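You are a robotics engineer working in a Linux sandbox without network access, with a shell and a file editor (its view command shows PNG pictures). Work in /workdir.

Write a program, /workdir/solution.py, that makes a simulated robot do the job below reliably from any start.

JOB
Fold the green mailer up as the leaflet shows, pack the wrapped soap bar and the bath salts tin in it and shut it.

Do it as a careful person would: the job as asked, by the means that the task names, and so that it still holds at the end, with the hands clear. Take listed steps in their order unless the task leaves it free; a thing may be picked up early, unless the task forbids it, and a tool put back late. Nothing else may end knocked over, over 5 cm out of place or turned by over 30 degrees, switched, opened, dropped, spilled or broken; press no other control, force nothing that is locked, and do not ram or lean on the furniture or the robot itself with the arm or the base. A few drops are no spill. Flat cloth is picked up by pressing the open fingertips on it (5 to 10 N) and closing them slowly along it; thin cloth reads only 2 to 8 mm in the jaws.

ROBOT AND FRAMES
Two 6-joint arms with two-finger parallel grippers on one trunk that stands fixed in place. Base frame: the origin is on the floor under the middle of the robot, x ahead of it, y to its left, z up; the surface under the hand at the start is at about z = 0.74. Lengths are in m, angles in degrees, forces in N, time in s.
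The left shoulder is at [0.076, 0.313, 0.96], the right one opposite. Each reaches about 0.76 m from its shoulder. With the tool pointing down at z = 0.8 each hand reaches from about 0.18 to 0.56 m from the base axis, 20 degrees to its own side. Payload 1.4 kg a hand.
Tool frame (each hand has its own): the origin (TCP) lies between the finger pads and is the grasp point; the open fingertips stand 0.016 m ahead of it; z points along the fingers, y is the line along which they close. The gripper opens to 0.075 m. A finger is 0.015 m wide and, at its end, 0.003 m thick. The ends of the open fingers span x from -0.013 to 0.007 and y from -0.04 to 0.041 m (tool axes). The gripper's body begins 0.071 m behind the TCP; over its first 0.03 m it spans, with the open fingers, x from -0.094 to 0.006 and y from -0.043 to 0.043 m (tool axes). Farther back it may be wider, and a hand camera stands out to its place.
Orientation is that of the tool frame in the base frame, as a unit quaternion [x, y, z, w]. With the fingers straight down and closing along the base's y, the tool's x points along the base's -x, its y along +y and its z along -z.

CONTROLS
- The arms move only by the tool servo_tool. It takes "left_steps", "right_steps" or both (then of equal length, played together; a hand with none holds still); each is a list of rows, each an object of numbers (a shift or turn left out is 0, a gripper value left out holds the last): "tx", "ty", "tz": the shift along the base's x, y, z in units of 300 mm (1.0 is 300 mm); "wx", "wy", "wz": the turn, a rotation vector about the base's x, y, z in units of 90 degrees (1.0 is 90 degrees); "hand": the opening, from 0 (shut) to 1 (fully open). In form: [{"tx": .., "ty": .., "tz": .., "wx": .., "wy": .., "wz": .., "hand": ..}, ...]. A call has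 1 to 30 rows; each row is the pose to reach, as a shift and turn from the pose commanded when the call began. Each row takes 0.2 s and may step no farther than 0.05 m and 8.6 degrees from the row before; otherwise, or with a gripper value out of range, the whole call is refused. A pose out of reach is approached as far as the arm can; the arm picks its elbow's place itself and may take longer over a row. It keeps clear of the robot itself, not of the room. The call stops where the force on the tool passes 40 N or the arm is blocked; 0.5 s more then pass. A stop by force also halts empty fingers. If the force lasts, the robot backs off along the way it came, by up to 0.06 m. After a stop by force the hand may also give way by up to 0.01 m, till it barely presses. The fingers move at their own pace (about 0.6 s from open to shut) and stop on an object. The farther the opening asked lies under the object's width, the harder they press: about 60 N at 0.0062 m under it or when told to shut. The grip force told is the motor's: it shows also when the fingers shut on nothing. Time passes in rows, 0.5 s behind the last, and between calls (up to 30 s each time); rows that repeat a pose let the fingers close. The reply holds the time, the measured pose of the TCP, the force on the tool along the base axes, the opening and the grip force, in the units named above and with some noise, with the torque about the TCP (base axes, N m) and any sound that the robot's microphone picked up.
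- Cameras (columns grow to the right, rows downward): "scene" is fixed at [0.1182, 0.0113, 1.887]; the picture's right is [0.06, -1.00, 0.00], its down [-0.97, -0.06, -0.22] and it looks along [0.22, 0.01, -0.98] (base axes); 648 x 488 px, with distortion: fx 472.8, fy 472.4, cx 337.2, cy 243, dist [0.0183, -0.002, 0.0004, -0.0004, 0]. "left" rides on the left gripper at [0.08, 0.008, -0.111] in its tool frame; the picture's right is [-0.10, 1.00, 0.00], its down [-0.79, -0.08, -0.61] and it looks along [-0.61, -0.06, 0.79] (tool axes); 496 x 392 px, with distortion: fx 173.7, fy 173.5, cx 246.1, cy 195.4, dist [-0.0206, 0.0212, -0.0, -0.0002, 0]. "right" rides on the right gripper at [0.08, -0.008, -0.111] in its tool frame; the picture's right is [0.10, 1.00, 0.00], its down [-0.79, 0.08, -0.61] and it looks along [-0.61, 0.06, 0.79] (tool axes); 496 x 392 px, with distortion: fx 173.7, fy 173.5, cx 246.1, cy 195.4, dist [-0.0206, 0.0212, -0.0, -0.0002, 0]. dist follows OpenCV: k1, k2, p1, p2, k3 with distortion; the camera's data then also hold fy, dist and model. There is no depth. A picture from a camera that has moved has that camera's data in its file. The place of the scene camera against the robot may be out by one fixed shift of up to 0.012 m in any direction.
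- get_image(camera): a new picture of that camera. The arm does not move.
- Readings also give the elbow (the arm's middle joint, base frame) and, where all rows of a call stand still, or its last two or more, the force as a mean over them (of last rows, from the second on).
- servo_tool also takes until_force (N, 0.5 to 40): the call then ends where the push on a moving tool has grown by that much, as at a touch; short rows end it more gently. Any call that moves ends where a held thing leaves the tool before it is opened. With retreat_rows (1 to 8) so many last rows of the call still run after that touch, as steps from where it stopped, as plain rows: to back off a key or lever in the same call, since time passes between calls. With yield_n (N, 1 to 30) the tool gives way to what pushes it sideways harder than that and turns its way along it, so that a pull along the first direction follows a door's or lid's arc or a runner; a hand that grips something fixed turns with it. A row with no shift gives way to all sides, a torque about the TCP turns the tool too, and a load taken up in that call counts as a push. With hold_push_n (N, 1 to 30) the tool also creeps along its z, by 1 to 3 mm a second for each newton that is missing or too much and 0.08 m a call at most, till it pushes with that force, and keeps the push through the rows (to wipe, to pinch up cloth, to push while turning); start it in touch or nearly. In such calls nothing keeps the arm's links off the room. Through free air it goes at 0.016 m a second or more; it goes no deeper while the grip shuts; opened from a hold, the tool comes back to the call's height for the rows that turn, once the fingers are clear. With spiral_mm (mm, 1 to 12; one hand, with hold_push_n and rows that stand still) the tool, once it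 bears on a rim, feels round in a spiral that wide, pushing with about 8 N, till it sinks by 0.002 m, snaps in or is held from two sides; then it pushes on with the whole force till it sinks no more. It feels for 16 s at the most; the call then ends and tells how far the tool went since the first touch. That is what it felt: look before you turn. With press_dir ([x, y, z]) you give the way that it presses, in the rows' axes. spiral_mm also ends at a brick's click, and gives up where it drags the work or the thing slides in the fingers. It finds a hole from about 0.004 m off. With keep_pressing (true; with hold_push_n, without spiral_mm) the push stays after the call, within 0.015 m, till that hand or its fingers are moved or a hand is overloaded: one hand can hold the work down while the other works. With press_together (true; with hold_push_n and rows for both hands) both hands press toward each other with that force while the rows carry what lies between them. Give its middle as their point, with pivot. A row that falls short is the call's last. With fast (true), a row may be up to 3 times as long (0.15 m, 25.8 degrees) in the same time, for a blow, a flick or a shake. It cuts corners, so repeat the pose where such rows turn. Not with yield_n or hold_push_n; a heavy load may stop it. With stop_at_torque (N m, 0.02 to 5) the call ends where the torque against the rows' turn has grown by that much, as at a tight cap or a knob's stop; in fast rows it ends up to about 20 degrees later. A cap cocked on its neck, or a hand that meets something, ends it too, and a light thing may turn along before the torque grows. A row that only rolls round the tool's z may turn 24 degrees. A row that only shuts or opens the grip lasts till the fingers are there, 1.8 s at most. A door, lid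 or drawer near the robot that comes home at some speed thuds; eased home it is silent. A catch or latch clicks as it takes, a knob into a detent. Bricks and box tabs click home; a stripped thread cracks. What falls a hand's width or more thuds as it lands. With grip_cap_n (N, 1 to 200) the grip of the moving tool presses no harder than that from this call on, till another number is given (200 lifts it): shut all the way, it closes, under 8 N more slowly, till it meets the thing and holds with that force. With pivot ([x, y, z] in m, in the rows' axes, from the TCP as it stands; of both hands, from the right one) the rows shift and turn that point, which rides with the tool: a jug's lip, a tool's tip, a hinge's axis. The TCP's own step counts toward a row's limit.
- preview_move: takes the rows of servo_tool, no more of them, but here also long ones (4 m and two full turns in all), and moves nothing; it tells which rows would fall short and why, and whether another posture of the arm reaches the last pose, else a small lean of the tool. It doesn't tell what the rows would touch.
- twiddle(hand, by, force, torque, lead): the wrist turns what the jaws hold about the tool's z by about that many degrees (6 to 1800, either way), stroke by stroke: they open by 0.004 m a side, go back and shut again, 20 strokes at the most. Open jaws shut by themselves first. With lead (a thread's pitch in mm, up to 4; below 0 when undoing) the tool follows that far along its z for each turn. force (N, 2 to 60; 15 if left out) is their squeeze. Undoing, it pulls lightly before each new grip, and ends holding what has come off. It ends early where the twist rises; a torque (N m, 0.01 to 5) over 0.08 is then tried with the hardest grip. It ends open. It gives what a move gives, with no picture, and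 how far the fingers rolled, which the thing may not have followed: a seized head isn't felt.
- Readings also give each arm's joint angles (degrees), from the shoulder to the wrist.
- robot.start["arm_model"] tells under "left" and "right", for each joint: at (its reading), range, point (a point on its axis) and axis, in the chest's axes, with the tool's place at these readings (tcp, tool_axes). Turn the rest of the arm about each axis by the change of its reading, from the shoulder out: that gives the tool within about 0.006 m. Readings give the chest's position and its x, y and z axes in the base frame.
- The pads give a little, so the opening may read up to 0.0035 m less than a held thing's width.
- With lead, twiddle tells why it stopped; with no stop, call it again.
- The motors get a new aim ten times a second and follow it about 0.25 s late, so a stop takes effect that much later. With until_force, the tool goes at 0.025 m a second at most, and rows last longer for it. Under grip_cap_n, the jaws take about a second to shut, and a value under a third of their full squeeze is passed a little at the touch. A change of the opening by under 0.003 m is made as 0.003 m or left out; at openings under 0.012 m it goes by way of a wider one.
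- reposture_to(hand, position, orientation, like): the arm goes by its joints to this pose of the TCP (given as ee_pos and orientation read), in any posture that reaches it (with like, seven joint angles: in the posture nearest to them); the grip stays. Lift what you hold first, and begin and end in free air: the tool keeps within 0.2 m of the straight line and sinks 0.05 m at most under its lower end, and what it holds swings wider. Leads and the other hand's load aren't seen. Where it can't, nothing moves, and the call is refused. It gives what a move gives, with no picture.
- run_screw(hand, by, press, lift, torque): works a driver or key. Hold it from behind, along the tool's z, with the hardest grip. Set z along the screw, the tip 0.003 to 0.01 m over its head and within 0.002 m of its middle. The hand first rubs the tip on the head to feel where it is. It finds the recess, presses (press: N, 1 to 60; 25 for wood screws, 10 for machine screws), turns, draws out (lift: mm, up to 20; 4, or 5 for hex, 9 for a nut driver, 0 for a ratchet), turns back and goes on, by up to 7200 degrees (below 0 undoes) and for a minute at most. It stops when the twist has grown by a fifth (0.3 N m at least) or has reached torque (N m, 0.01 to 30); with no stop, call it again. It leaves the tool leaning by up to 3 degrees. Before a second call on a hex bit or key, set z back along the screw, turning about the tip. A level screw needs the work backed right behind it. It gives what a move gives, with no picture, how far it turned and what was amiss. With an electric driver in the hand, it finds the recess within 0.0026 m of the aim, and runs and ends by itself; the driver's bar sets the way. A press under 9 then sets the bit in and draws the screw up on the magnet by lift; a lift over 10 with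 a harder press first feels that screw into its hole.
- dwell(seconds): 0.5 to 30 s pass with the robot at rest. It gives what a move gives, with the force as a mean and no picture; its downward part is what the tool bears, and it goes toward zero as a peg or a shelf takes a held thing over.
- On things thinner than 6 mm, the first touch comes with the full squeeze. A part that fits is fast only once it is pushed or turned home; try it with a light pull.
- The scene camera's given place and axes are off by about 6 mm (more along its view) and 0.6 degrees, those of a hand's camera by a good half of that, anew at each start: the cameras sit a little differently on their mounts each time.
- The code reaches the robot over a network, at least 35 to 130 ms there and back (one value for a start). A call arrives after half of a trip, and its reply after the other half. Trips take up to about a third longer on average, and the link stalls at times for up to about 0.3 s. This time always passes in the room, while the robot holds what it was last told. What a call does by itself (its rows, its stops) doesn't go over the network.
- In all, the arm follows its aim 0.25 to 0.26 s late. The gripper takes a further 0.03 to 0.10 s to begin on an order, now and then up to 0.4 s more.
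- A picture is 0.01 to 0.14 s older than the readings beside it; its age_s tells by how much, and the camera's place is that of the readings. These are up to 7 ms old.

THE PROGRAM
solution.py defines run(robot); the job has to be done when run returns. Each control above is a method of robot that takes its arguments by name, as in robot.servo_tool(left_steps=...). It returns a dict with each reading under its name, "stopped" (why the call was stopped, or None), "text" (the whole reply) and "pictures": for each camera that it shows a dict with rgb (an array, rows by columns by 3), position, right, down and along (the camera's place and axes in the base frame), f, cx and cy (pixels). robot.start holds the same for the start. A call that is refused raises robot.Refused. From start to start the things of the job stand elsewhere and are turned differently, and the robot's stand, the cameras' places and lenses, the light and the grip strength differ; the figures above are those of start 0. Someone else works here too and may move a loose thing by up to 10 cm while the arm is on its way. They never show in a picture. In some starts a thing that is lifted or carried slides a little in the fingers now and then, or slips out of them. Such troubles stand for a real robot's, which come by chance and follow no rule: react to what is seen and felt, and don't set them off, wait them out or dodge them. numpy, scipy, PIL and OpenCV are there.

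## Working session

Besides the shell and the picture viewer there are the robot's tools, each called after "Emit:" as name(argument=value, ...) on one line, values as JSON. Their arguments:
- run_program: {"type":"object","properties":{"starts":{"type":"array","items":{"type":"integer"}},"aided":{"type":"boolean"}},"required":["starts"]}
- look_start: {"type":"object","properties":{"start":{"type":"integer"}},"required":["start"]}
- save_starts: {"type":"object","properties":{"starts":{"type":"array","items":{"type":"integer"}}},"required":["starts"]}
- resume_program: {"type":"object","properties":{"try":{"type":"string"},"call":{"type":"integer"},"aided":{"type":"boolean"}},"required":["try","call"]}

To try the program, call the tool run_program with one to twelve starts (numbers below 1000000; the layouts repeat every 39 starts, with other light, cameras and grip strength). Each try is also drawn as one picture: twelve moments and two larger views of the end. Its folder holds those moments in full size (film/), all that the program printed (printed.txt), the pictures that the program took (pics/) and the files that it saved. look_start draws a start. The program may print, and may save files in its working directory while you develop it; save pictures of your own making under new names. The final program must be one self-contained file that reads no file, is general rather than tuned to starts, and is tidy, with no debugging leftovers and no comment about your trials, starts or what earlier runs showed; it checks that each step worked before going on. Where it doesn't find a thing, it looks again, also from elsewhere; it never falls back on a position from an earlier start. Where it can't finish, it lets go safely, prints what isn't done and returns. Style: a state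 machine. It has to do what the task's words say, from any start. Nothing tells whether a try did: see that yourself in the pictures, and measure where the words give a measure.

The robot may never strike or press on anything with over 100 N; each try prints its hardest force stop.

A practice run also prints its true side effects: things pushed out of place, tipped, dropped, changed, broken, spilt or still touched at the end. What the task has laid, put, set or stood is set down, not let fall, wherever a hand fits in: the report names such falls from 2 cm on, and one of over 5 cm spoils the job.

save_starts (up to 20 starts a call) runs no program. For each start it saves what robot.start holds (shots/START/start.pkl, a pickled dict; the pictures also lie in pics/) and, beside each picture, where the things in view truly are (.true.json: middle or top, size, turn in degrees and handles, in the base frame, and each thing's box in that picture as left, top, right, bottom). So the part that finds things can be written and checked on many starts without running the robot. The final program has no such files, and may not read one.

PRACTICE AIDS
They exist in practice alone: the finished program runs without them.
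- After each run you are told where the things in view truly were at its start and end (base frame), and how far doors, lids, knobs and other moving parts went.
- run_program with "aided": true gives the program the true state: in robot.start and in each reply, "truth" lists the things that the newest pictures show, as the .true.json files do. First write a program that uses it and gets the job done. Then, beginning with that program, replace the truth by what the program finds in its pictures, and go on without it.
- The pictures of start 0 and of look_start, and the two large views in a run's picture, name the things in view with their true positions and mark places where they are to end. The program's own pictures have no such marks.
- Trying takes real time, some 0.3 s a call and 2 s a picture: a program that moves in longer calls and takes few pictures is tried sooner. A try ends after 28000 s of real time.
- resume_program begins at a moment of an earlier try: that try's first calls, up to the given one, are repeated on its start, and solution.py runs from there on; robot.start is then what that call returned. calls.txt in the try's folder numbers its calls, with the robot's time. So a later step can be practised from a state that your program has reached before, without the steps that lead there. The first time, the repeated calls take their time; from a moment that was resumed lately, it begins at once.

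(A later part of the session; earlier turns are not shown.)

```bash
cd /workdir && cat src/f_track.py && cat src/l_plan.py && cat tmp/tk2.py && cat exp/all.py && cat mk.py
```

```text
# ---------------------------------------------------------------- following the mailer as it is folded

class Sight:
    """A view made ready to be compared with the mailer.  doubt is the uncertainty of its pose (m, degrees)."""

    def __init__(self, view, doubt):
        self.view, self.told = view, view.pose
        self.doubt = np.repeat([doubt[0], np.radians(doubt[1])], 3)
        light, plain = view.soft[..., 1], view.green < 0.085
        robot = (light < 72) & (warmth(view.soft) < 0.04) | (light > 175) & (view.name == 'scene')
        self.covered = cv2.morphologyEx((plain & robot).astype(np.float32), cv2.MORPH_OPEN, np.ones((4, 4)))
        self.vote = (np.where(plain, -1, 1) * (1 - self.covered)).astype(np.float32)

    def edges(self, mailer, mask):
        """The rim points at which the green should be seen to end: numbers, places, picture places and normals."""
        view, (points, ways) = self.view, mailer.rim()
        faces, eye = mailer.R[RIM_PANEL, :, 2], view.pose.t - points
        facing, far = np.sign((faces * eye).sum(1))[:, None], np.linalg.norm(eye, axis=1)
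        cut_pixels = RIM_CUT * (np.cross(ways, faces) * eye).sum(1) * CARD * view.f[0] / far ** 2
        points = points + faces * facing * CARD / 2
        uv = view.project(points)
        along = view.project(points + ways * 1e-3) - uv
        normals = facing * along[:, ::-1] * vec(-1, 1) / (np.linalg.norm(along, axis=1)[:, None] + 1e-9)
        behind = sample(mask, (uv + 2.5 * normals)[None])[0]
        covered = sample(self.covered, np.stack([uv - 2 * normals, uv + 2 * normals])).max(0)
        seen = np.flatnonzero(((cut_pixels > 0.45) | (behind == 0)) & (covered < 0.3) & view.inside(uv, 4)
                              & (eye @ view.pose.R[:, 2] < -0.02))
        seen = seen[~mailer.hides(points[seen], view.pose.t)]
        return seen, points[seen], uv[seen], normals[seen]

    def drops(self, uv, normals, reach):
        """How clearly (0 to 1) the green ends within reach pixels of each place, and how far out."""
        if not len(uv):
            return np.zeros(0), np.zeros(0)
        s = np.arange(-reach - 1.5, reach + 1.6, 0.5)
        line = uv[:, None] + normals[:, None] * s[None, :, None]
        green, free = sample(self.view.green, line), sample(self.covered, line + 1.5 * normals[:, None]) < 0.3
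        drop = (green[:, :-4] - green[:, 4:]) * (green[:, :-4] > 0.075) * free[:, 4:]
        rows, s = np.arange(len(uv)), s[2:-2]
        nearness = np.exp(-0.5 * (s / reach) ** 2)
        best = (np.minimum(drop, 0.04 + drop / 8) * nearness)[:, 1:-1].argmax(1) + 1
        before, peak, after = (drop[rows, best + k] for k in (-1, 0, 1))
        offset = s[best] + np.clip(0.25 * (after - before) / np.maximum(2 * peak - before - after, 1e-4), -0.5, 0.5)
        return np.clip(peak / 0.03 - 0.4, 0, 1) * nearness[best] ** 0.5, offset

    def agreement(self, mailer, reach=2.0):
        """How well this mailer agrees with the picture: a score, and the clearness of each edge point."""
        mask = mailer.silhouette(self.view)
        clear = self.drops(*self.edges(mailer, mask)[2:], reach)[0]
        pixel = 100 * np.linalg.norm(self.view.pose.t - mailer.pose.t) / self.view.f[0]
        return (clear - 0.3).sum() + 0.25 * pixel ** 2 * cv2.mean(self.vote * mask)[0] * mask.size, clear


def refine(sights, mailer, spreads, reaches):
    """Fits the mailer's pose, the creases named in spreads and the cameras' poses to the edges in the pictures."""
    loose, first = [NAMES.index(name) for name in spreads], mailer
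    size = 3 + len(loose)
    spread = np.concatenate([(0.02, 0.02, 0.2), np.radians(list(spreads.values())), *[s.doubt for s in sights]])
    x = np.concatenate([np.zeros(size), *[s.view.pose.minus(s.told) for s in sights]])
    for reach in reaches:
        H, g = np.diag(spread ** -2.0), -x / spread ** 2
        hinges = [(mailer.at(*PANELS[name][1], 0, name), mailer.way(*PANELS[name][2], 0, name)) for name in spreads]
        for k, sight in enumerate(sights):
            view = sight.view
            seen, points, uv, normals = sight.edges(mailer, mailer.silhouette(view))
            clear, offset = sight.drops(uv, normals, reach)
            slope = np.stack([((view.project(points + d) - uv) * normals).sum(1) for d in 1e-4 * np.eye(3)], 1) / 1e-4
            J = np.zeros((len(seen), len(x)))
            J[:, :2], J[:, 2] = slope[:, :2], np.cross(points - mailer.pose.t, slope)[:, 2]
            for j, (point, axis) in enumerate(hinges):
                J[:, 3 + j] = RIM_HANGS_ON[seen, loose[j]] * (np.cross(points - point, slope) @ axis)
            J[:, size + 6 * k:size + 6 * k + 6] = -np.hstack([slope, np.cross(points - view.pose.t, slope)])
            variance = 0.6 ** 2 + (0.0008 * np.linalg.norm(slope, axis=1)) ** 2
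            weight = 0.3 * clear / (variance + offset ** 2 * min(1, 3 / reach) ** 2)
            H, g = H + J.T @ (J * weight[:, None]), g + J.T @ (weight * offset)
        x = x + np.linalg.solve(H, g)
        mailer = Mailer(first.pose.nudged(np.r_[x[:2], 0, 0, 0, x[2]]),
                        first.angles | {name: first.angles[name] + np.degrees(d) for name, d in zip(spreads, x[3:])})
        for sight, shift in zip(sights, x[size:].reshape(-1, 6)):
            sight.view.pose = sight.told.nudged(shift)
    return mailer


def likely_pose(scene, mailer):
    """Where the mailer's outline fits the view from above best, within 0.14 m and 45 degrees of its pose."""
    view, best = scene.view, (-np.inf,)
    pixel = (view.pose.t[2] - TABLE) / view.f[0]
    reach, edge = int(0.14 / pixel), 300
    vote = np.pad(scene.vote, edge)
    for yaw in range(-45, 46, 3):
        turned = Mailer(Pose(mailer.pose.t, rz(yaw) @ mailer.pose.R), mailer.angles)
        mask = turned.silhouette(view).astype(np.float32)
        u, v, w, h = cv2.boundingRect(mask.astype(np.uint8))
        score = cv2.matchTemplate(vote[edge + v - reach:edge + v + h + reach, edge + u - reach:edge + u + w + reach],
                                  mask[v:v + h, u:u + w], cv2.TM_CCORR)
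        _, top, _, place = cv2.minMaxLoc(score)
        best = max(best, (top - abs(yaw), place, yaw))
    uv = view.project(mailer.pose.t + np.array([(0, 0, 0), mm(1, 0, 0), mm(0, 1, 0)]))
    shift = np.linalg.solve((uv[1:] - uv[0]).T, np.subtract(best[1], reach))
    return Pose(mailer.pose.t + mm(*shift, 0), rz(best[2]) @ mailer.pose.R)


def track(sights, before, pose, angles, touched):
    """The mailer as the pictures show it, and the share of its edges that were found.

    pose is where it is expected, angles gives the expected angle and the range of each crease that has been worked on
    since, and touched names the creases that are no longer flat.  The last sight is the view from above.
    """
    expected = {name: (before.angles[name], 3) for name in NAMES if name in touched} | angles
    spreads, found = {name: within for name, (_, within) in expected.items()}, []

    def score(mailer):
        surprise = sum(min(4, 2 * ((mailer.angles[name] - angle) / within) ** 2) for name, (angle, within) in expected.items())
        return sum(sight.agreement(mailer)[0] for sight in sights) - surprise

    def vary(mailer, name, trials):
        return max((mailer.folded(**{name: trial}) for trial in (mailer.angles[name], *trials)), key=score)

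    hoped = before.folded(**{name: angle for name, (angle, _) in angles.items()})
    for guess in (hoped, before) if angles else (before,):
        likely = likely_pose(sights[-1], Mailer(pose, guess.angles))
        for start in (pose, likely) if gap(pose, likely) > 0.008 else (pose,):
            for sight in sights:
                sight.view.pose = sight.told
            mailer = refine(sights, Mailer(start, guess.angles), spreads, (8, 6, 4))
            for name in sorted(angles, key=NAMES.index):
                (angle, within), was = angles[name], before.angles[name]
                mailer = vary(mailer, name, np.arange(min(angle - within, was - 5), max(angle + within, was + 5), 3))
            mailer = refine(sights, mailer, spreads, (4, 3, 2))
            for name in sorted(expected, key=NAMES.index) if angles else ():
                mailer = vary(mailer, name, mailer.angles[name] + np.r_[-15, -10, -6, -3, 3, 6, 10, 15])
            mailer = refine(sights, mailer, spreads, (2, 2, 2))
            found.append((score(mailer), mailer, [sight.view.pose for sight in sights]))
    mailer, views = max(found, key=lambda fit: fit[0])[1:]
    for sight, pose in zip(sights, views):
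        sight.view.pose = pose
    for name in sorted(expected, key=NAMES.index):          # a crease may also have gone where it was not expected
        other = vary(mailer, name, np.arange(-40, 130, 5))
        if score(other) > score(mailer) + 10:
            expected[name], spreads[name] = (other.angles[name], 10), 10
            mailer = refine(sights, other, spreads, (4, 3, 2))
    return mailer, np.concatenate([sight.agreement(mailer)[1] for sight in sights]).mean()

    # ------------------------------------------------------------ room to work

    def slack(self, s, *keys):
        """The least room that these keys leave to a hand.

        It is counted in degrees to the joints' ends, and in steps of 3 mm to the table's edge and to what stands
        at the back.  The wrist, which mostly passes over what stands there, counts for less.
        """
        arm, rooms = self.rig.arms[HAND[s]], []
        for key in keys:
            edge = key.pose.t[0] - abs(key.pose.R[0, 1]) * (key.grip or 0) / 2 - self.table.near if key.push[2] < -2 else 1.0
            q = arm.angles_for(key.pose, arm.rest)
            rooms += [min(self.table.clearance(*hand_balls(key.pose, key.grip)), edge) / 0.003, arm.room(q, key.grip, key.load)]
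            if q is not None:
                rooms.append(8.5 + self.table.clearance(*arm.wrist_ball(q)) / 0.005)
        return min(rooms)

    def rehearse(self, steps):
        """Gives the slack that these steps would have, as a function of the mailer's pose and of the least that matters."""
        actor, back = Rehearsal(self), self.box.pose.inverse()
        points = [self.box.rim()[0][::3]]
        for step in steps:
            step.act(actor)
            actor.box = actor.box.folded(**{name: angle for name, (angle, _) in step.outcome.items()})
            points.append(actor.box.rim()[0][::3])
        points = back(np.vstack(points))
        keys = [(s, key.carried(back)) for s in HAND for key in actor.rig.noted[HAND[s]]]

        def slack(pose, enough=-90.0):
            least = 90.0
            for i, (s, key) in enumerate(keys):
                least = min(least, self.slack(s, key.carried(pose)))
                if least < enough:
                    keys.insert(0, keys.pop(i))           # the likeliest to rule out the next pose too
                    return least
            return min(least, self.table.clearance(pose(points)) / 0.003)
        return slack

    def place_for(self, steps):
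        """A pose of the mailer that leaves room for these steps and is near the usual one; and the slack there."""
        slack, best, merit = self.rehearse(steps), (None, -90.0), -10.0
        for pose in PLACES:
            enough = max(merit + 40 * gap(pose, HOME), 2.0)
            if enough >= AMPLE:
                break
            if pose.t[0] > self.table.near + 0.05 and (room := slack(pose, enough)) > enough:
                best, merit = (pose, room), min(room, AMPLE) - 40 * gap(pose, HOME)
        return best


class StandIn:
    """Takes the rig's place in a rehearsal: notes the keys and moves nothing."""

    def __init__(self, rig):
        self.keys, self.clicks, self.noted = dict(rig.keys), 0, {name: [] for name in SIDES}

    def move(self, speed=None, settle=None, squeeze=None, **paths):
        for name, path in paths.items():
            path = path if isinstance(path, list) else [path]
            for key in path:
                if not any(gap(key.pose, other.pose) < 0.008 and key.push[2] > other.push[2] - 2
                           for other in self.noted[name][-3:]):
                    self.noted[name].append(key)
            self.keys[name] = path[-1]

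    def tip(self, name):
        return self.keys[name].pose

    def trim(self, *_, **__):
        pass

    def wait(self, _):
        pass


class Rehearsal(Job):
    """Goes through steps in thought, each with the result that is expected of it."""

    def __init__(self, job):
        self.rig, self.box, self.things, self.pinned = StandIn(job.rig), job.box, job.things, None
        self.loose, self.attempt = set(), 0

    def see(self, *_):
        pass

    def peek(self, *_):
        pass

    def slack(self, *_):
        return AMPLE

    def gripping(self, *_):
        return True

    def seat_tabs(self, s):
        super().seat_tabs(s)
        return True

    def pack(self, thing):
        self.unpin()
        self.go(thing.side, self.packing_keys(thing))


"""tk.py files: the tracker on dumps; prints the cases where a crease is off"""
exec(open('/workdir/tmp/base.py').read().replace("sorted(glob.glob('/workdir/src/[a-y]_*.py'))","sorted(glob.glob('/tmp/srcx/[a-y]_*.py'))"))
import time
def sights_of(d):
    out=[]
    for v in d['views']:
        rgb=cv2.imdecode(np.frombuffer(v['png'],np.uint8),1)[...,::-1]
        V=View(dict(rgb=rgb,position=v['t'],right=v['R'][:,0],down=v['R'][:,1],along=v['R'][:,2],f=v['f'][0],fy=v['f'][1],cx=v['c'][0],cy=v['c'][1],dist=v['k']),v['name'],v['gains'])
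        out.append(Sight(V,v['doubt']))
    return out
def errs(A,T):
    e={k:A[k]-T[k] for k in T if not k.startswith(('top','inner'))}
    for s in 'LR':
        if 'top'+s in T and 'inner'+s in T: e['ti'+s]=A['top'+s]+A['inner'+s]-T['top'+s]-T['inner'+s]
    return ' '.join(f'{k}{v:+.0f}' for k,v in e.items() if abs(v)>8)
if __name__=='__main__':
  n=0;t0=time.process_time()
  for f in sys.argv[1:]:
    d=pickle.load(open(f,'rb'))
    if not d['true']: continue
    b=Mailer(Pose(*d['before'][:2]),d['before'][2])
    m,share=track(sights_of(d),b,Pose(*d['pose']),d['angles'],d['touched']); n+=1
    old,new=errs(d['got'][2],d['true'][2]),errs(m.angles,d['true'][2])
    if old or new: print(f[5:].replace('_start','s').replace('/see_',' ')[:-4],f"{d['got'][3]:.2f} [{old}] -> {share:.2f} [{new}]",flush=True)
  print(n,'cases',round((time.process_time()-t0)/n,2),'s each')
def main(job):
    machine_of(job).run()
#!/usr/bin/env python3
"""mk.py exp.py [state.pkl] : builds a development solution.py"""
import sys,glob,base64,zlib,os
src=''.join(open(f).read() for f in sorted(glob.glob('/workdir/src/[a-y]_*.py')))
st='None' if len(sys.argv)<3 else repr([base64.b64encode(zlib.compress(open(f,'rb').read())).decode() for f in sys.argv[2:]])
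ops=open('/workdir/exp/ops.py').read() if os.path.exists('/workdir/exp/ops.py') else ''
open('/workdir/solution.py','w').write(src+open('/workdir/exp/dev.py').read()+f'\nSTATE={st}\n'+ops+open(sys.argv[1]).read())
compile(open('/workdir/solution.py').read(),'solution.py','exec')
```

```bash
cd /workdir && cat src/h_fold.py && sed -n 1,170p src/d_rig.py && cat exp/dev.py
```

```text
    # ------------------------------------------------------------ hand poses about the mailer

    def axes(self, s, lean):
        """The axes of the hand on side s, for lean = (outward, toward the robot, twist).

        Upright and untwisted, the fingers close across the mailer's width and the camera is toward the robot;
        twisted by 90 degrees, the camera is on the hand's own side.
        """
        return self.box.pose.R @ rx(lean[1]) @ ry(s * lean[0]) @ rz(s * lean[2]) @ aim(-UP, (0, -1, 0))

    def key(self, s, x, y, z, lean, grip=0.0, **more):
        """A key at a place given in mm in the mailer's axes, with x counted toward the hand's own side."""
        return Key(self.box.at(s * x, y, z), self.axes(s, lean), grip, **more)

    def go(self, s, keys, **more):
        self.rig.move(**{HAND[s]: keys}, **more)

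    def missed(self, s):
        """How far the hand is from its last key."""
        return np.linalg.norm(self.rig.tip(HAND[s]).t - self.rig.keys[HAND[s]].pose.t)

    def height(self, s):
        """How high the fingertips are over the mailer's base."""
        return self.rig.tip(HAND[s]).t[2] - self.box.pose.t[2]

    def gripping(self, s, least, most):
        return least < self.rig.width(HAND[s]) < most

    def ready(self, s, grip=0.0):
        """Beside the mailer, with a good view of it."""
        keys = (self.key(s, 190, y, 110, (18, front, 10), grip) for y, front in ((-30, 5), (-70, 15), (-110, 25)))
        return next((key for key in keys if self.slack(s, key) > 2), self.park_key(HAND[s], grip))

    @staticmethod
    def backed(key, by):
        """The key drawn back along the fingers."""
        return Key(key.pose(vec(0, 0, -by)), key.pose.R, key.grip)

    @staticmethod
    def raised(key, by):
        return Key(key.pose.t + by * UP, key.pose.R, key.grip)

    def opened(self, s, grip):
        """The hand's last key, with this opening and no push."""
        pose = self.rig.keys[HAND[s]].pose
        return Key(pose.t, pose.R, grip, wait=2)

    def let_up(self, s):
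        """The keys that take the pressing fingers off without dragging what they press on."""
        pose = self.rig.tip(HAND[s])
        return [Key(pose.t, pose.R, push=self.rig.keys[HAND[s]].push * UP / 3), Key(pose.t + 0.015 * UP, pose.R)]

    def pin(self, s, wall):
        """Holds the base down with the shut fingers of this hand, out of the way of the wall that is to be folded."""
        self.unpin()
        x, y, lean, force = PINS[wall]
        over = self.key(s, max(x, 10) + 5, min(y, 0) - 12, 100, lean)
        self.pinned = (s, wall, over)
        self.go(s, [over, self.key(s, x, y, 40, lean), self.key(s, x, y, 12, lean),
                    self.key(s, x, y, 3, lean, speed=0.04), self.key(s, x, y, 1, lean, push=-force * UP, wait=1)],
                squeeze=40)
        self.check_place()

    def on_front(self, s, angle, grip, **more):
        """The key at which a hand has the front wall between its fingers."""
        return Key(self.box.folded(front=angle).at(s * 52, -98, 0, 'front'), self.axes(s, (33, 90 - angle, 90)), grip, **more)

    def take_front(self, s):
        rest = self.box.angles['front']
        astride = self.on_front(s, rest, 0.036, speed=0.06)
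        self.go(s, [self.backed(astride, 0.07), astride])
        self.go(s, self.on_front(s, rest, 0.0, wait=5), squeeze=40)
        self.check_board(s, 'front wall')

    def check_board(self, s, name):
        if not self.gripping(s, 0.0005, 0.004):
            raise Trouble(f'the {name} is not in the fingers')

    def steady(self, s):
        """Holds the front wall upright with this hand, and presses it on the table."""
        if not self.pinned or self.pinned[:2] != (s, None) or self.missed(s) > 0.011:
            self.unpin()
            self.take_front(s)
            self.pinned = (s, None, self.backed(self.on_front(s, 88, 0.036), 0.07))
            self.go(s, self.on_front(s, 91, 0.0, push=-4 * UP, speed=0.04), settle=0)
            self.hold_front(s, 91)
            self.box = self.box.folded(front=90.0)
            self.check_place()

    def hold_front(self, s, angle):
        self.go(s, self.on_front(s, angle, 0.0, push=-15 * UP, speed=0.04, wait=1))

    def unpin(self):
        """Takes the hand that holds the mailer down away."""
        if self.pinned:
            (s, _, over), self.pinned = self.pinned, None
            eased, lifted = self.let_up(s)
            if over.grip:
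                lifted = Key(eased.pose.t + 0.002 * UP, eased.pose.R, wait=1)
                self.go(s, [eased, lifted, Key(lifted.pose.t, lifted.pose.R, over.grip, wait=3), over, self.ready(s)])
            else:
                self.go(s, [eased, lifted, over, self.ready(s)])

    def check_hold(self, s, before):
        """Tells by the hand that steadies the mailer whether it has slid."""
        if np.linalg.norm((self.rig.tip(HAND[s]).t - before.t)[:2]) > 0.0045:
            raise Trouble('the mailer has slid')

    def check_place(self):
        before = self.box.pose
        self.see()
        if gap(before, self.box.pose) > 0.012:
            raise Trouble('the mailer had been moved')

    # ------------------------------------------------------------ folding

    def tip_up(self, s, panel, x, y, end, roll=0.0):
        """Bends the edge at (x, y) up off the table, by rocking the hand inward by this angle.

        The open hand stands astride the panel.  Its inner fingertip holds the blank down beyond the crease, while
        the outer one squeezes the edge and takes it along by friction.
        """
        self.unpin()
        press, share, squeeze, inward = EDGE_HOLDS[self.attempt % len(EDGE_HOLDS)]
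        _, (crease_x, crease_y), (along_x, along_y), _ = PANELS[panel]
        lever = abs((s * x - crease_x) * along_y - (y - crease_y) * along_x) / 1000
        inset = OPENING - 0.008 - lever

        def key(angle, grip=OPENING, inner=0.0, outer=0.0, up=0.0, speed=0.03, wait=0, along=0.0):
            out = self.box.way(along_y * -1, along_x)
            rocked = turn(np.cross(out, UP), angle)
            span = OPENING if grip == OPENING else inset * cos(angle) + np.sqrt(lever ** 2 - (inset * sin(angle)) ** 2)
            half = rocked @ out * span / 2
            foot = self.box.at(s * x, y, up + 0.2) - (lever + inset) * out + rocked @ UP * 0.0065 * sin(roll)
            return Key(foot + half, rocked @ self.axes(s, (0, roll, 90 * abs(along_x))), grip,
                       -(inner + outer) * UP - along * out, wait, speed, torque=np.cross(half, (inner - outer) * UP))

        self.go(s, key(-2, up=55, speed=None))
        self.check_place()
        self.go(s, [key(-2, up=10, speed=0.1), key(-2, up=1), key(-2, OPENING, press / 3, share),
                    key(-2, OPENING, press, share, wait=1)])
        self.go(s, key(-2, 0.03, press, share, wait=4), squeeze=squeeze)
        self.go(s, [key(a, 0.03, press, speed=0.06, along=np.interp(a, (0, 10), (0, inward))) for a in steps(-2, end, 5)])
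        self.peek(s, 'tipped')
        self.go(s, [key(end, OPENING, press / 2, wait=2), key(end), key(end / 2, up=45, speed=0.1)], squeeze=40)
        self.go(s, [key(0, up=90, speed=None), self.ready(s)])

    def on_face(self, s, panel, plan, angle, rest, gap=0.0, speed=0.06):
        """The key at which the shut fingers hold a panel at this angle by its outer face.

        plan gives, for some angles, the hand's lean and the point of the panel that the fingertips bear on.
        """
        bent = self.box.folded(**{panel: angle})
        *lean, x, y = between(plan, angle)
        _, crease, axis, _ = PANELS[panel]
        lever = abs(np.cross((*axis, 0), mm(s * x, y, 0) - mm(*crease, 0))[2])
        sprung = np.clip(angle - rest, 0, YIELD + (1 - SET) * (angle - YIELD)) if angle > 0 else 0
        force = CREASE * CREASE_LENGTH[panel] * np.radians(sprung) / lever
        R = self.axes(s, lean)
        gap += bent.pierced(panel, Pose(bent.at(s * x, y, 0, panel), R)(FINGERS))
        return Key(bent.at(s * x, y, -gap, panel), R, 0.0, force * bent.way(0, 0, 1, panel), speed=speed)

    def press_over(self, s, panel, plan, start, end, hold):
        """With the fingers behind a panel: folds it from start to end, holds it, and lets it spring back gently."""
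        rest, sprung_to = self.box.angles[panel], SET * (end - YIELD) - 10
        self.go(s, [self.on_face(s, panel, plan, a, rest) for a in steps(start, end, 8)])
        self.rig.trim(HAND[s], self.box.folded(**{panel: end}).way(0, 0, 1, panel)[None])
        self.peek(s, f'pressed {panel} {end}')
        self.rig.wait(hold)
        back = [self.on_face(s, panel, plan, a, sprung_to + 22, speed=0.09) for a in steps(end, sprung_to, 10)]
        self.go(s, [*back, self.backed(back[-1], 0.07), self.ready(s)])

    def fold(self, s, panel, plan, gap, end, hold):
        """Reaches gap mm behind a panel that stands off the table and folds it to this angle."""
        rest = self.box.angles[panel]
        behind = self.on_face(s, panel, plan, rest - 6, rest, gap)
        start = self.raised(behind, 0.07) if behind.pose.R[2, 2] < -0.7 else self.backed(behind, 0.06)
        self.go(s, [start, behind], settle=0)
        self.press_over(s, panel, plan, rest - 6, end, hold)

# ---------------------------------------------------------------- moving

class Key:
    """A pose of the fingertips on a path, with the opening (m), the push (N) and the torque (N m) to have there."""

    def __init__(self, t, R, grip=None, push=(0, 0, 0), wait=0, speed=None, torque=(0, 0, 0)):
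        self.pose, self.load = Pose(t, R), np.array([*push, *torque], float)
        self.grip, self.push, self.wait, self.speed = grip, self.load[:3], wait, speed

    def carried(self, by):
        """This key, shifted and turned by a pose."""
        return Key(by(self.pose.t), by.R @ self.pose.R, self.grip, by.R @ self.push, self.wait, self.speed, by.R @ self.load[3:])


class Rig:
    """Both arms, moved by the true place of their fingertips, and the cameras."""

    def __init__(self, robot):
        self.robot = robot
        self.reply = robot.start
        self.arms = {name: Arm(name, robot.start) for name in SIDES}
        self.keys = {name: self.here(name) for name in SIDES}
        self.scene_pose = View(robot.start['pictures']['scene'], 'scene').told
        self.gains = {}
        self.clicks = 0
        self.astray = set()

    def tip(self, name):
        return self.arms[name].tip_pose()

    def here(self, name):
        pose = self.tip(name)
        return Key(pose.t, pose.R)

    def width(self, name):
        return self.reply[name + '_width']

    def look(self, name):
        reply = self.robot.get_image(camera=name)
        self.clicks += reply['text'].lower().count('click')
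        view = View(reply['pictures'][name], name, self.gains.get(name, 1.0))
        if name == 'scene':
            view.pose = self.scene_pose
        else:
            arm = self.arms[name]
            view.q, view.lag = arm.solve(view.told @ arm.told_mount.inverse(), arm.q)[0], arm.lag.copy()
            view.pose = arm.camera_pose(view.q, view.lag)
        return view

    def rows(self, paths, speed):
        """The paths cut into rows of 0.2 s: for each hand a list of (pose, grip, load)."""
        rows = {name: [] for name in paths}
        last = {name: self.keys[name] for name in paths}
        for i in range(max(len(path) for path in paths.values())):
            keys = {name: path[min(i, len(path) - 1)] for name, path in paths.items()}
            steps = {name: keys[name].pose.minus(last[name].pose) for name in paths}
            pace = 0.2 * min(key.speed or speed for key in keys.values())
            count = max(max(np.linalg.norm(s[:3]) / pace, np.linalg.norm(s[3:]) / min(0.12, 8 * pace))
                        for s in steps.values())
            count, wait = max(1, int(np.ceil(count))), max(key.wait for key in keys.values())
            for name, key in keys.items():
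                for k in [*range(1, count + 1), *[count] * wait]:
                    share = k / count
                    rows[name].append((last[name].pose.nudged(steps[name] * share), key.grip,
                                       last[name].load + (key.load - last[name].load) * share))
            last = keys
        return rows

    def orders(self, name, rows):
        """TCP orders for these rows, with the joints' friction and the push allowed for."""
        arm = self.arms[name]
        q, lag, orders = arm.q, arm.lag.copy(), []
        for pose, grip, load in rows:
            new = arm.angles_for(pose, q)
            if arm.room(new, grip, load) < 0.5:
                raise Trouble(f'the {name} hand cannot reach {np.round(pose.t, 3)}')
            moving = np.abs(new - q) > 3e-4
            lag = np.where(moving, np.sign(new - q), lag)
            q = np.where(moving, new, q)
            orders.append((arm.chain(arm.order_for(new, lag) + arm.give(new, load))[0], grip))
        arm.lag = lag
        return orders

    def move(self, speed=0.15, settle=1, squeeze=None, **paths):
        """Takes the hands through their keys together; squeeze (N) caps their grip from now on."""
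        paths = {name: path if isinstance(path, list) else [path] for name, path in paths.items()}
        rows = self.rows(paths, speed)
        orders = {name: self.orders(name, r + r[-1:] * settle) for name, r in rows.items()}
        for name, path in paths.items():
            self.keys[name] = path[-1]
        self.send(orders, {'grip_cap_n': squeeze} if squeeze else {})

    def trim(self, name, ways=np.eye(3), tolerance=0.0015, most=0.012):
        """Orders the hand beyond its last key, along these directions, till the fingertips have got there."""
        key, extra = self.keys[name], np.zeros(3)
        for _ in range(3):
            miss = (ways @ (key.pose.t - self.tip(name).t)) @ ways
            if np.linalg.norm(miss) < tolerance:
                break
            extra += 0.8 * miss
            extra *= min(1, most / np.linalg.norm(extra))
            self.move(**{name: Key(key.pose.t + extra, key.pose.R, push=key.push)})

    def wait(self, seconds):
        self.ask('dwell', seconds=seconds)

    def send(self, orders, options):
        """Plays the orders in calls of 30 rows at most, and in rows that are short enough."""
        while next(iter(orders.values())):
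            last = {name: self.arms[name].ordered for name in orders}
            split = {name: [] for name in orders}
            for row in zip(*orders.values()):
                steps = [pose.minus(last[name]) for name, (pose, _) in zip(orders, row)]
                count = int(max(max(np.linalg.norm(s[:3]) / 0.048, np.linalg.norm(s[3:]) / 0.145) for s in steps)) + 1
                for name, step, (pose, grip) in zip(orders, steps, row):
                    split[name] += [(last[name].nudged(step * k / count), grip) for k in range(1, count + 1)]
                    last[name] = pose
            played = self.play({name: rows[:30] for name, rows in split.items()}, options)
            orders = {name: rows[played:] for name, rows in split.items()}

    def play(self, orders, options):
        """Makes one call, and gives the number of rows that it got through."""
        call, standing = dict(options), {name: [(self.arms[name].ordered, None)] * 2 for name in SIDES if name not in orders}
        for name, rows in orders.items():
            arm, steps = self.arms[name], []
            for pose, grip in rows:
                step = pose.minus(arm.ordered) / np.repeat([0.3, np.pi / 2], 3)
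                steps.append(dict(zip(('tx', 'ty', 'tz', 'wx', 'wy', 'wz'), map(float, step))))
                if grip is not None:
                    steps[-1]['hand'] = float(np.clip(grip / OPENING, 0, 1))
            call[name + '_steps'] = steps
        self.ask('servo_tool', **call)
        for name, rows in orders.items():
            self.arms[name].ordered = rows[-1][0]
        stop, short = self.reply['stopped'], re.search(r'out of reach[^:]*: rows? (\d+)', self.reply['text'])
        if not (stop or short):
            return len(steps)
        self.astray = set(SIDES)
        for name, arm in self.arms.items():
            if stop or name in orders:
                arm.ordered = arm.reading(self.reply) if stop else orders[name][int(short[1]) - 1][0]
        cause = re.search(r'row (\d+) \((\w+) hand\): (.*)', stop or '')
        if cause and not short and (cause[2] in standing or 'held thing left' in cause[3]):
            for name in SIDES:                    # grips are checked apart, and a hand that only holds may take a jolt
                self.realign(name)
            if standing:
                self.send(standing, {})
            return max(1, int(cause[1]) - 1)
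        self.keys = {name: self.here(name) for name in SIDES}
        raise Trouble(f"a move was stopped: {stop or 'out of reach'}")

    def realign(self, name):
        """Makes the hand's standing order certain again after a move that was cut short."""
        goal = self.arms[name].ordered
        with contextlib.suppress(Trouble):
            if name in self.astray:
                self.ask('reposture_to', hand=name, position=goal.t.tolist(), like=self.reply[name + '_joint angles'],
                         orientation=Rotation.from_matrix(goal.R).as_quat().tolist())
                self.astray.remove(name)

    def ask(self, control, **arguments):
        try:
            self.reply = reply = getattr(self.robot, control)(**arguments)
        except self.robot.Refused as refusal:
            raise Trouble(f'a move was refused: {refusal}') from None
        self.clicks += reply['text'].lower().count('click')
        for arm in self.arms.values():
            arm.q = arm.solve(arm.reading(reply), np.radians(reply[arm.name + '_joint angles'])[JOINTS])[0]


import pickle, builtins, base64, time, zlib
np.set_printoptions(precision=4, suppress=True, linewidth=220)
def note(*a):
    if isinstance(__import__('sys')._getframe(1).f_locals.get('self'),Rehearsal): return
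    with open('log.txt','a') as f: builtins.print(*a,file=f)
TNAME={'front wall':'front','back wall':'back','lid':'lid','tuck flap':'tuck'}
for _s,_n in (('right','R'),('left','L')):
    for _a,_b in (('outer wall','outer'),('wall top','top'),('inner wall','inner'),('front ear','earF'),('back ear','earB'),('lid wing','wing')): TNAME[f'{_s} {_a}']=_b+_n
class Spy:
    """dev: counts calls, keeps the truth"""
    def __init__(s,robot,start=None,n=0): s.r=robot; s.start=start or robot.start; s.n=n; s.truth={}; s.fresh={}; s.Refused=robot.Refused
    def __getattr__(s,k):
        if k.startswith('__') or k=='r': raise AttributeError(k)
        def f(**kw):
            out=getattr(s.r,k)(**kw); s.n+=1
            if k=='servo_tool':
                s.fresh={}
                for l in out['text'].split('\n'):
                    if not l.startswith(('clock','left_','right_','chest','left joints','right joints','stops so far')): note('   TEXT',s.n,l)
            for t in out.get('truth',[]) if k=='get_image' else []:
                n=t['name'].replace('green mailer ',''); n=TNAME.get(n,n); s.truth[n]=t; s.fresh[n]=t; s.__dict__.setdefault('all',{})[n]=t
            return out
        return f
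    def __getstate__(s): return {k:v for k,v in s.__dict__.items() if k not in('r','Refused')}
    def __setstate__(s,d): s.__dict__.update(d)
def tstr(T):
    m=T.get('green mailer'); s=f"M {m['centre']} yaw {m['yaw']} tilt {m['tilt']} " if m else ''
    return s+' '.join(f"{k}={T[k]['now']:.0f}" for k in NAMES if k in T and abs(T[k]['now'])>=0.5)
def tell(job,tag='',cams=('scene',)):
    vs=[job.rig.look(c) for c in cams]; note(f'[{job.rig.robot.n}]',tag,tstr(job.rig.robot.fresh)); return vs
def rep(job,name,tag=''):
    if isinstance(job,Rehearsal): return
    rig=job.rig; e=rig.tip(name).minus(rig.keys[name].pose)
    loc=job.box.pose.inverse()(rig.tip(name).t)*1000 if job.box is not None else ''
    note(f'   [{rig.robot.n}]',tag,name,'tip',np.round(rig.tip(name).t,4),'box',np.round(loc,1),'err',np.round(e[:3]*1000,1),np.round(np.degrees(e[3:]),1),'F',rig.reply[name+'_ft_force'],'w',rig.width(name))
def true_box(job):
    T=job.rig.robot.truth; m=T['green mailer']
    return Mailer.lying(*m['centre'][:2],m['yaw'],{k:T[k]['now'] for k in NAMES[1:] if k in T})
def _enc(o):
    if type(o).__name__ in ('Pose','Arm','Rig','Key','Mailer','Job','Spy','Table','Thing'):
        return {'__cls__':type(o).__name__,'d':{k:_enc(v) for k,v in (o.__getstate__() if isinstance(o,Spy) else o.__dict__).items() if k not in('start','views')}}
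    if isinstance(o,dict): return {k:_enc(v) for k,v in o.items() if k not in('pictures',)}
    if isinstance(o,(list,tuple)): return type(o)(_enc(v) for v in o)
    return o
def _dec(o):
    if isinstance(o,dict) and '__cls__' in o:
        c=globals()[o['__cls__']]; x=c.__new__(c); x.__dict__.update({k:_dec(v) for k,v in o['d'].items()})
        if c.__name__=='Key' and not hasattr(x,'load'): x.load=np.r_[x.push,0,0,0]
        return x
    if isinstance(o,dict): return {k:_dec(v) for k,v in o.items()}
    if isinstance(o,(list,tuple)): return type(o)(_dec(v) for v in o)
    return o
def save(job,tag='',machine=None):
    if machine: job.progress=(len(machine.stages),machine.stages[0][0].purpose,[st.purpose for st in machine.stages[0]].count(machine.stages[0][0].purpose),machine.tries[machine.stages[0][0]])
    n=job.rig.robot.n; pickle.dump(_enc(job),open(f'state_{n}.pkl','wb')); note(f'SAVED call {n} t={job.rig.reply["clock"]}',tag)
def begin(robot):
    if STATE is None: return Job(Spy(robot))
    job=min((_dec(pickle.loads(zlib.decompress(base64.b64decode(S)))) for S in STATE),key=lambda j:abs(j.rig.reply['clock']-robot.start['clock'])+1000*np.abs(np.subtract(j.rig.reply['left_ee_pos'],robot.start['left_ee_pos'])).sum()); job.__dict__.setdefault('loose',set()); job.__dict__.setdefault('lost',set()); job.rig.__dict__.setdefault('astray',set()); job.rig.robot.r=robot; job.rig.robot.Refused=robot.Refused; return job
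_look=Rig.look
def vdump(v,job):
    d=dict(name=v.name,png=cv2.imencode('.png',v.rgb[...,::-1])[1].tobytes(),t=v.pose.t,R=v.pose.R,f=v.f,c=v.c,k=v.k,gains=job.rig.gains.get(v.name,1.0))
    return d
def machine_of(job):
    m=Machine(job)
    if hasattr(job,'progress'):
        if len(job.progress)==3: a=job.progress[0]; m.stages=m.stages[len(m.stages)-a:]; job.pinned=job.pinned and (job.pinned[0],job.pinned[1],job.raised(job.rig.here(HAND[job.pinned[0]]),0.09))
        else:
            a,p,c,t=job.progress; m.stages=m.stages[len(m.stages)-a:]; I=[i for i,st in enumerate(m.stages[0]) if st.purpose==p]
            if I: m.stages[0]=m.stages[0][I[-c]:]; m.tries[m.stages[0][0]]=t
        m.placed=m.cleared=True; m.survey=m.choose
    return m
def run(robot):
    job=begin(robot)
    try: main(job)
    except Exception:
        import traceback; note(traceback.format_exc())
    save(job,'end')
def true_pose(job):
    T=job.rig.robot.truth; m=T['green mailer']; F=job.rig.robot.fresh
    yaw=m['yaw']
    ax=[(F[k]['pivot'],mm(*p,0)) for k,p in (('outerL',(-90.8,0)),('outerR',(90.8,0))) if k in F]
    if len(ax)==2: yaw=(yaw+yaw+wrap(heading(np.subtract(ax[1][0],ax[0][0]))-yaw))/2
    return Mailer.lying(*m['centre'][:2],yaw).pose
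def sync(job,tag='',cams=('scene',)):
    """dev: the box from the truth"""
    vs=tell(job,tag,cams); T=job.rig.robot.truth
    if not hasattr(job,'shift'): job.shift=job.box.pose@true_pose(job).inverse()
    job.box=Mailer(job.shift@true_pose(job),{k:T[k]['now'] for k in NAMES[1:] if k in T}); return vs
```

```bash
cd /workdir && ls runs/148_start70 | head -80; tail -40 runs/148_start70/printed.txt | cut -c1-260
```

```text
calls.txt
film
film.png
log.txt
pics
printed.txt
see_0060.pkl
see_0067.pkl
see_0074.pkl
see_0078.pkl
see_0082.pkl
see_0094.pkl
see_0098.pkl
see_0110.pkl
see_0114.pkl
see_0126.pkl
see_0133.pkl
see_0140.pkl
see_0144.pkl
see_0148.pkl
see_0159.pkl
see_0164.pkl
see_0179.pkl
see_0184.pkl
see_0196.pkl
see_0204.pkl
see_0217.pkl
see_0225.pkl
see_0236.pkl
see_0249.pkl
see_0257.pkl
see_0270.pkl
see_0283.pkl
see_0288.pkl
see_0300.pkl
see_0307.pkl
see_0312.pkl
see_0329.pkl
see_0334.pkl
see_0346.pkl
see_0350.pkl
see_0362.pkl
see_0369.pkl
see_0384.pkl
see_0392.pkl
see_0396.pkl
see_0403.pkl
see_0415.pkl
see_0429.pkl
see_0437.pkl
see_0448.pkl
see_0462.pkl
see_0470.pkl
see_0474.pkl
see_0482.pkl
see_0490.pkl
see_0499.pkl
see_0506.pkl
see_0520.pkl
see_0539.pkl
solution.py
state_110.pkl
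state_144.pkl
state_159.pkl
state_179.pkl
state_196.pkl
state_217.pkl
state_236.pkl
state_249.pkl
state_270.pkl
state_283.pkl
state_300.pkl
state_329.pkl
state_346.pkl
state_362.pkl
state_37.pkl
state_396.pkl
state_415.pkl
state_429.pkl
state_448.pkl
Done: the mailer is folded, packed and shut.
```

```bash
cd /workdir && tail -45 runs/148_start70/log.txt | cut -c1-330; ls src; cat src/y_* 2>/dev/null | head -5; grep -n "def peek" -A14 -r exp src | head -60
```

```text
   [440] wing bent right tip [ 0.464  -0.0833  0.8721] box [ 86.1  78.7 131.1] err [0.8 0.4 2. ] [ 0.5 -0.3  0.5] F [-5.3, -3.7, 0.3] w 0.0013
   [440] PIN left tip [0.3207 0.047  0.7821] box [-52.3 -56.7  41.1] err [-0.3  1.1 -0.9] [0.5 0.3 0.1] F [-1.6, 2.0, 16.2] w 0.0017
[448] SEE 0.87 3.0s at [ 0.38  -0.002] -86.4 off [-0.7  0.   0.2] err [-0.   2.9 -0.2] tilt 0 lid=-41(-0) tuck=56 wingR*=41(+1) wingL=96(+1)
STEP fold the right wing 1
SAVED call 448 t=966.9 
   [450] half right tip [ 0.4669 -0.1018  0.8512] box [105.2  80.8 110.2] err [-0.4 -2.2 -2.6] [ 0.1  0.3 -0.3] F [1.3, -1.5, 1.7] w 0.0508
   [450] PIN left tip [0.3209 0.0467 0.7821] box [-52.2 -55.6  41.1] err [-0.1  0.8 -0.9] [0.4 0.4 0. ] F [-1.4, 1.3, 17.1] w 0.0017
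   [451] swept right tip [ 0.4656 -0.0783  0.8523] box [ 81.7  80.9 111.3] err [-0.7 -1.8 -1.1] [ 0.3 -0.   0.2] F [1.0, -2.3, 0.6] w 0.0558
   [451] PIN left tip [0.3209 0.0467 0.7821] box [-52.2 -55.6  41.1] err [-0.1  0.8 -0.9] [0.4 0.4 0. ] F [-0.3, 1.9, 15.7] w 0.0017
   [452] under right tip [ 0.4696 -0.0544  0.8494] box [ 58.1  86.5 108.4] err [-1.2 -2.2  1.1] [0.2 0.1 0.1] F [-4.8, -2.6, 2.6] w 0.0386
   [452] PIN left tip [0.3209 0.0467 0.7821] box [-52.2 -55.6  41.1] err [-0.1  0.8 -0.9] [0.4 0.4 0. ] F [-0.8, 0.3, 16.2] w 0.0017
   [453] pinched right tip [ 0.4743 -0.0488  0.846 ] box [ 52.7  91.5 105. ] err [ 0.4 -3.4  0.9] [ 0.3  0.4 -0.3] F [-3.4, -3.1, 2.5] w 0.0211
   [453] PIN left tip [0.3209 0.0467 0.7821] box [-52.2 -55.6  41.1] err [-0.1  0.8 -0.9] [0.4 0.4 0. ] F [-1.9, 1.2, 15.4] w 0.0017
[462] SEE 0.86 5.1s at [ 0.38  -0.002] -86.2 off [0.6 0.2 0.2] err [0.6 3.1 0. ] tilt 0 lid=-44(-0) tuck=56 wingR*=95(+2) wingL=96(+1)
PLACE [0.392 0.025 0.741] -82 3 3 room 10 here 4 gap 0.032
[470] SEE 0.81 1.4s at [0.393 0.023] -82.0 off [ 0.7 -2.3  0. ] err [2.4 1.8 0.1] tilt 0 lid=-45(-1) tuck=59 wingR=93(-0) wingL=95(+0)
[474] SEE 0.80 1.5s at [0.392 0.023] -82.0 off [-0.3 -0.1  0. ] err [2.2 1.7 0.2] tilt 0 lid=-45(-1) tuck=59 wingR=94(+0) wingL=95(+0)
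STEP pack the soap 1
SAVED call 474 t=1027.0 
hover soap 0.78 [-0.0015 -0.0015  0.      0.      0.      0.    ]
[482] SEE 0.77 1.2s at [0.392 0.022] -81.9 off [-0.1 -0.2  0. ] err [2.1 1.4 0.2] tilt 0 lid=-37(+6) tuck=69(+10) wingR=98(+5) wingL=100(+5)
packed soap 0.87 [-0.0236  0.0005 -0.001 ]
[490] SEE 0.79 1.4s at [0.393 0.023] -82.0 off [ 0.4  0.3 -0. ] err [2.5 1.7 0.1] tilt 0 lid=-37(+6) tuck=69 wingR=104(+11) wingL=106(+11)
STEP pack the tin 1
SAVED call 490 t=1053.1 
hover tin 0.79 [ 0.0015 -0.0015  0.      0.      0.      0.    ]
[499] SEE 0.69 1.3s at [0.392 0.022] -82.5 off [-0.4 -1.2 -0.5] err [ 2.1  0.6 -0.4] tilt 0 lid=-37(+6) tuck=69(+11) wingR=104(+11) wingL=103
packed tin 0.46 [ 0.0235  0.0027 -0.001 ]
[506] SEE 0.78 1.5s at [0.393 0.023] -82.0 off [0.4 1.2 0.5] err [2.4 1.8 0.1] tilt 0 lid=-37(+6) tuck=69 wingR=105(+12) wingL=107(+12)
STEP crease the lid 1
SAVED call 506 t=1081.2 
   [508] behind left tip [0.5368 0.0136 0.8557] box [ 29.  141.4 114.7] err [-1.8 -1.3 -0.5] [-0.2  0.1 -0.4] F [-0.8, 0.4, 0.9] w 0.0
   [509] 52 left tip [ 0.3932 -0.0033  0.8568] box [ 25.9  -3.1 115.8] err [ 3.   2.6 -2.6] [ 0.4 -0.4  0.4] F [5.0, -1.2, -0.1] w 0.0
   [510] alone left tip [ 0.3933 -0.0035  0.8567] box [ 26.1  -3.  115.7] err [ 3.1  2.4 -2.7] [ 0.6 -0.6  0.4] F [4.5, -1.1, 0.3] w 0.0
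   [511] 74 left tip [ 0.3839 -0.0051  0.8288] box [ 26.3 -12.5  87.8] err [5.  2.4 0.2] [-0.1 -1.1  0.6] F [0.2, 1.2, 2.8] w 0.0
[520] SEE 0.91 5.3s at [0.389 0.022] -83.7 off [-3.6 -0.9 -1.6] err [-0.1  0.8  0.5] tilt 0 lid*=41(+1) tuck=57(-1) wingR=100(+7) wingL=102(+7)
STEP shut the lid 1
SAVED call 520 t=1119.2 
   [523] at tuck right tip [0.3556 0.0168 0.901 ] box [  1.3 -33.8 160. ] err [ 0.1 -1.3 -2.9] [-0.3  0.3  0.3] F [-1.8, -3.3, -0.5] w 0.0462
   [524] bent right tip [0.3734 0.0181 0.8528] box [  1.9 -16.  111.8] err [ 0.2 -1.9 -0.3] [-0.2  0.3 -0.6] F [-2.3, -0.3, 2.8] w 0.0465
   [525] entered right tip [0.3737 0.0189 0.8241] box [  1.2 -15.6  83.1] err [10.1 -0.1  3. ] [ 0.2 -2.3 -0.6] F [-4.3, -2.1, 2.3] w 0.0459
   [527] opened right tip [0.3509 0.0136 0.8131] box [  3.9 -38.9  72.1] err [ 4.9 -3.4  1.9] [-0.2 -0.5 -0.5] F [5.1, 1.5, 3.4] w 0.0719
   [528] down right tip [0.3505 0.0192 0.8045] box [ -1.7 -38.6  63.5] err [6.4 2.4 8.2] [ 1.  -1.1 -0.7] F [0.0, -0.9, 10.8] w 0.0723
[539] SEE 0.73 7.3s at [0.372 0.019] -84.4 off [-17.1  -3.2  -0.7] err [ 0.9  1.2 -0.2] tilt 0 lid*=89(+15) tuck*=88(-13) wingR=101(+7) wingL=103(+8)
SAVED call 540 t=1182.3 end
a_geo.py
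b_cam.py
c_arm.py
d_rig.py
e_model.py
f_see.py
f_table.py
f_track.py
g_job.py
h_fold.py
i_walls.py
j_lid.py
k_move.py
l_plan.py
m_machine.py
src/l_plan.py:87:    def peek(self, *_):
src/l_plan.py-88-        pass
src/l_plan.py-89-
src/l_plan.py-90-    def slack(self, *_):
src/l_plan.py-91-        return AMPLE
src/l_plan.py-92-
src/l_plan.py-93-    def gripping(self, *_):
src/l_plan.py-94-        return True
src/l_plan.py-95-
src/l_plan.py-96-    def seat_tabs(self, s):
src/l_plan.py-97-        super().seat_tabs(s)
src/l_plan.py-98-        return True
src/l_plan.py-99-
src/l_plan.py-100-    def pack(self, thing):
src/l_plan.py-101-        self.unpin()
```

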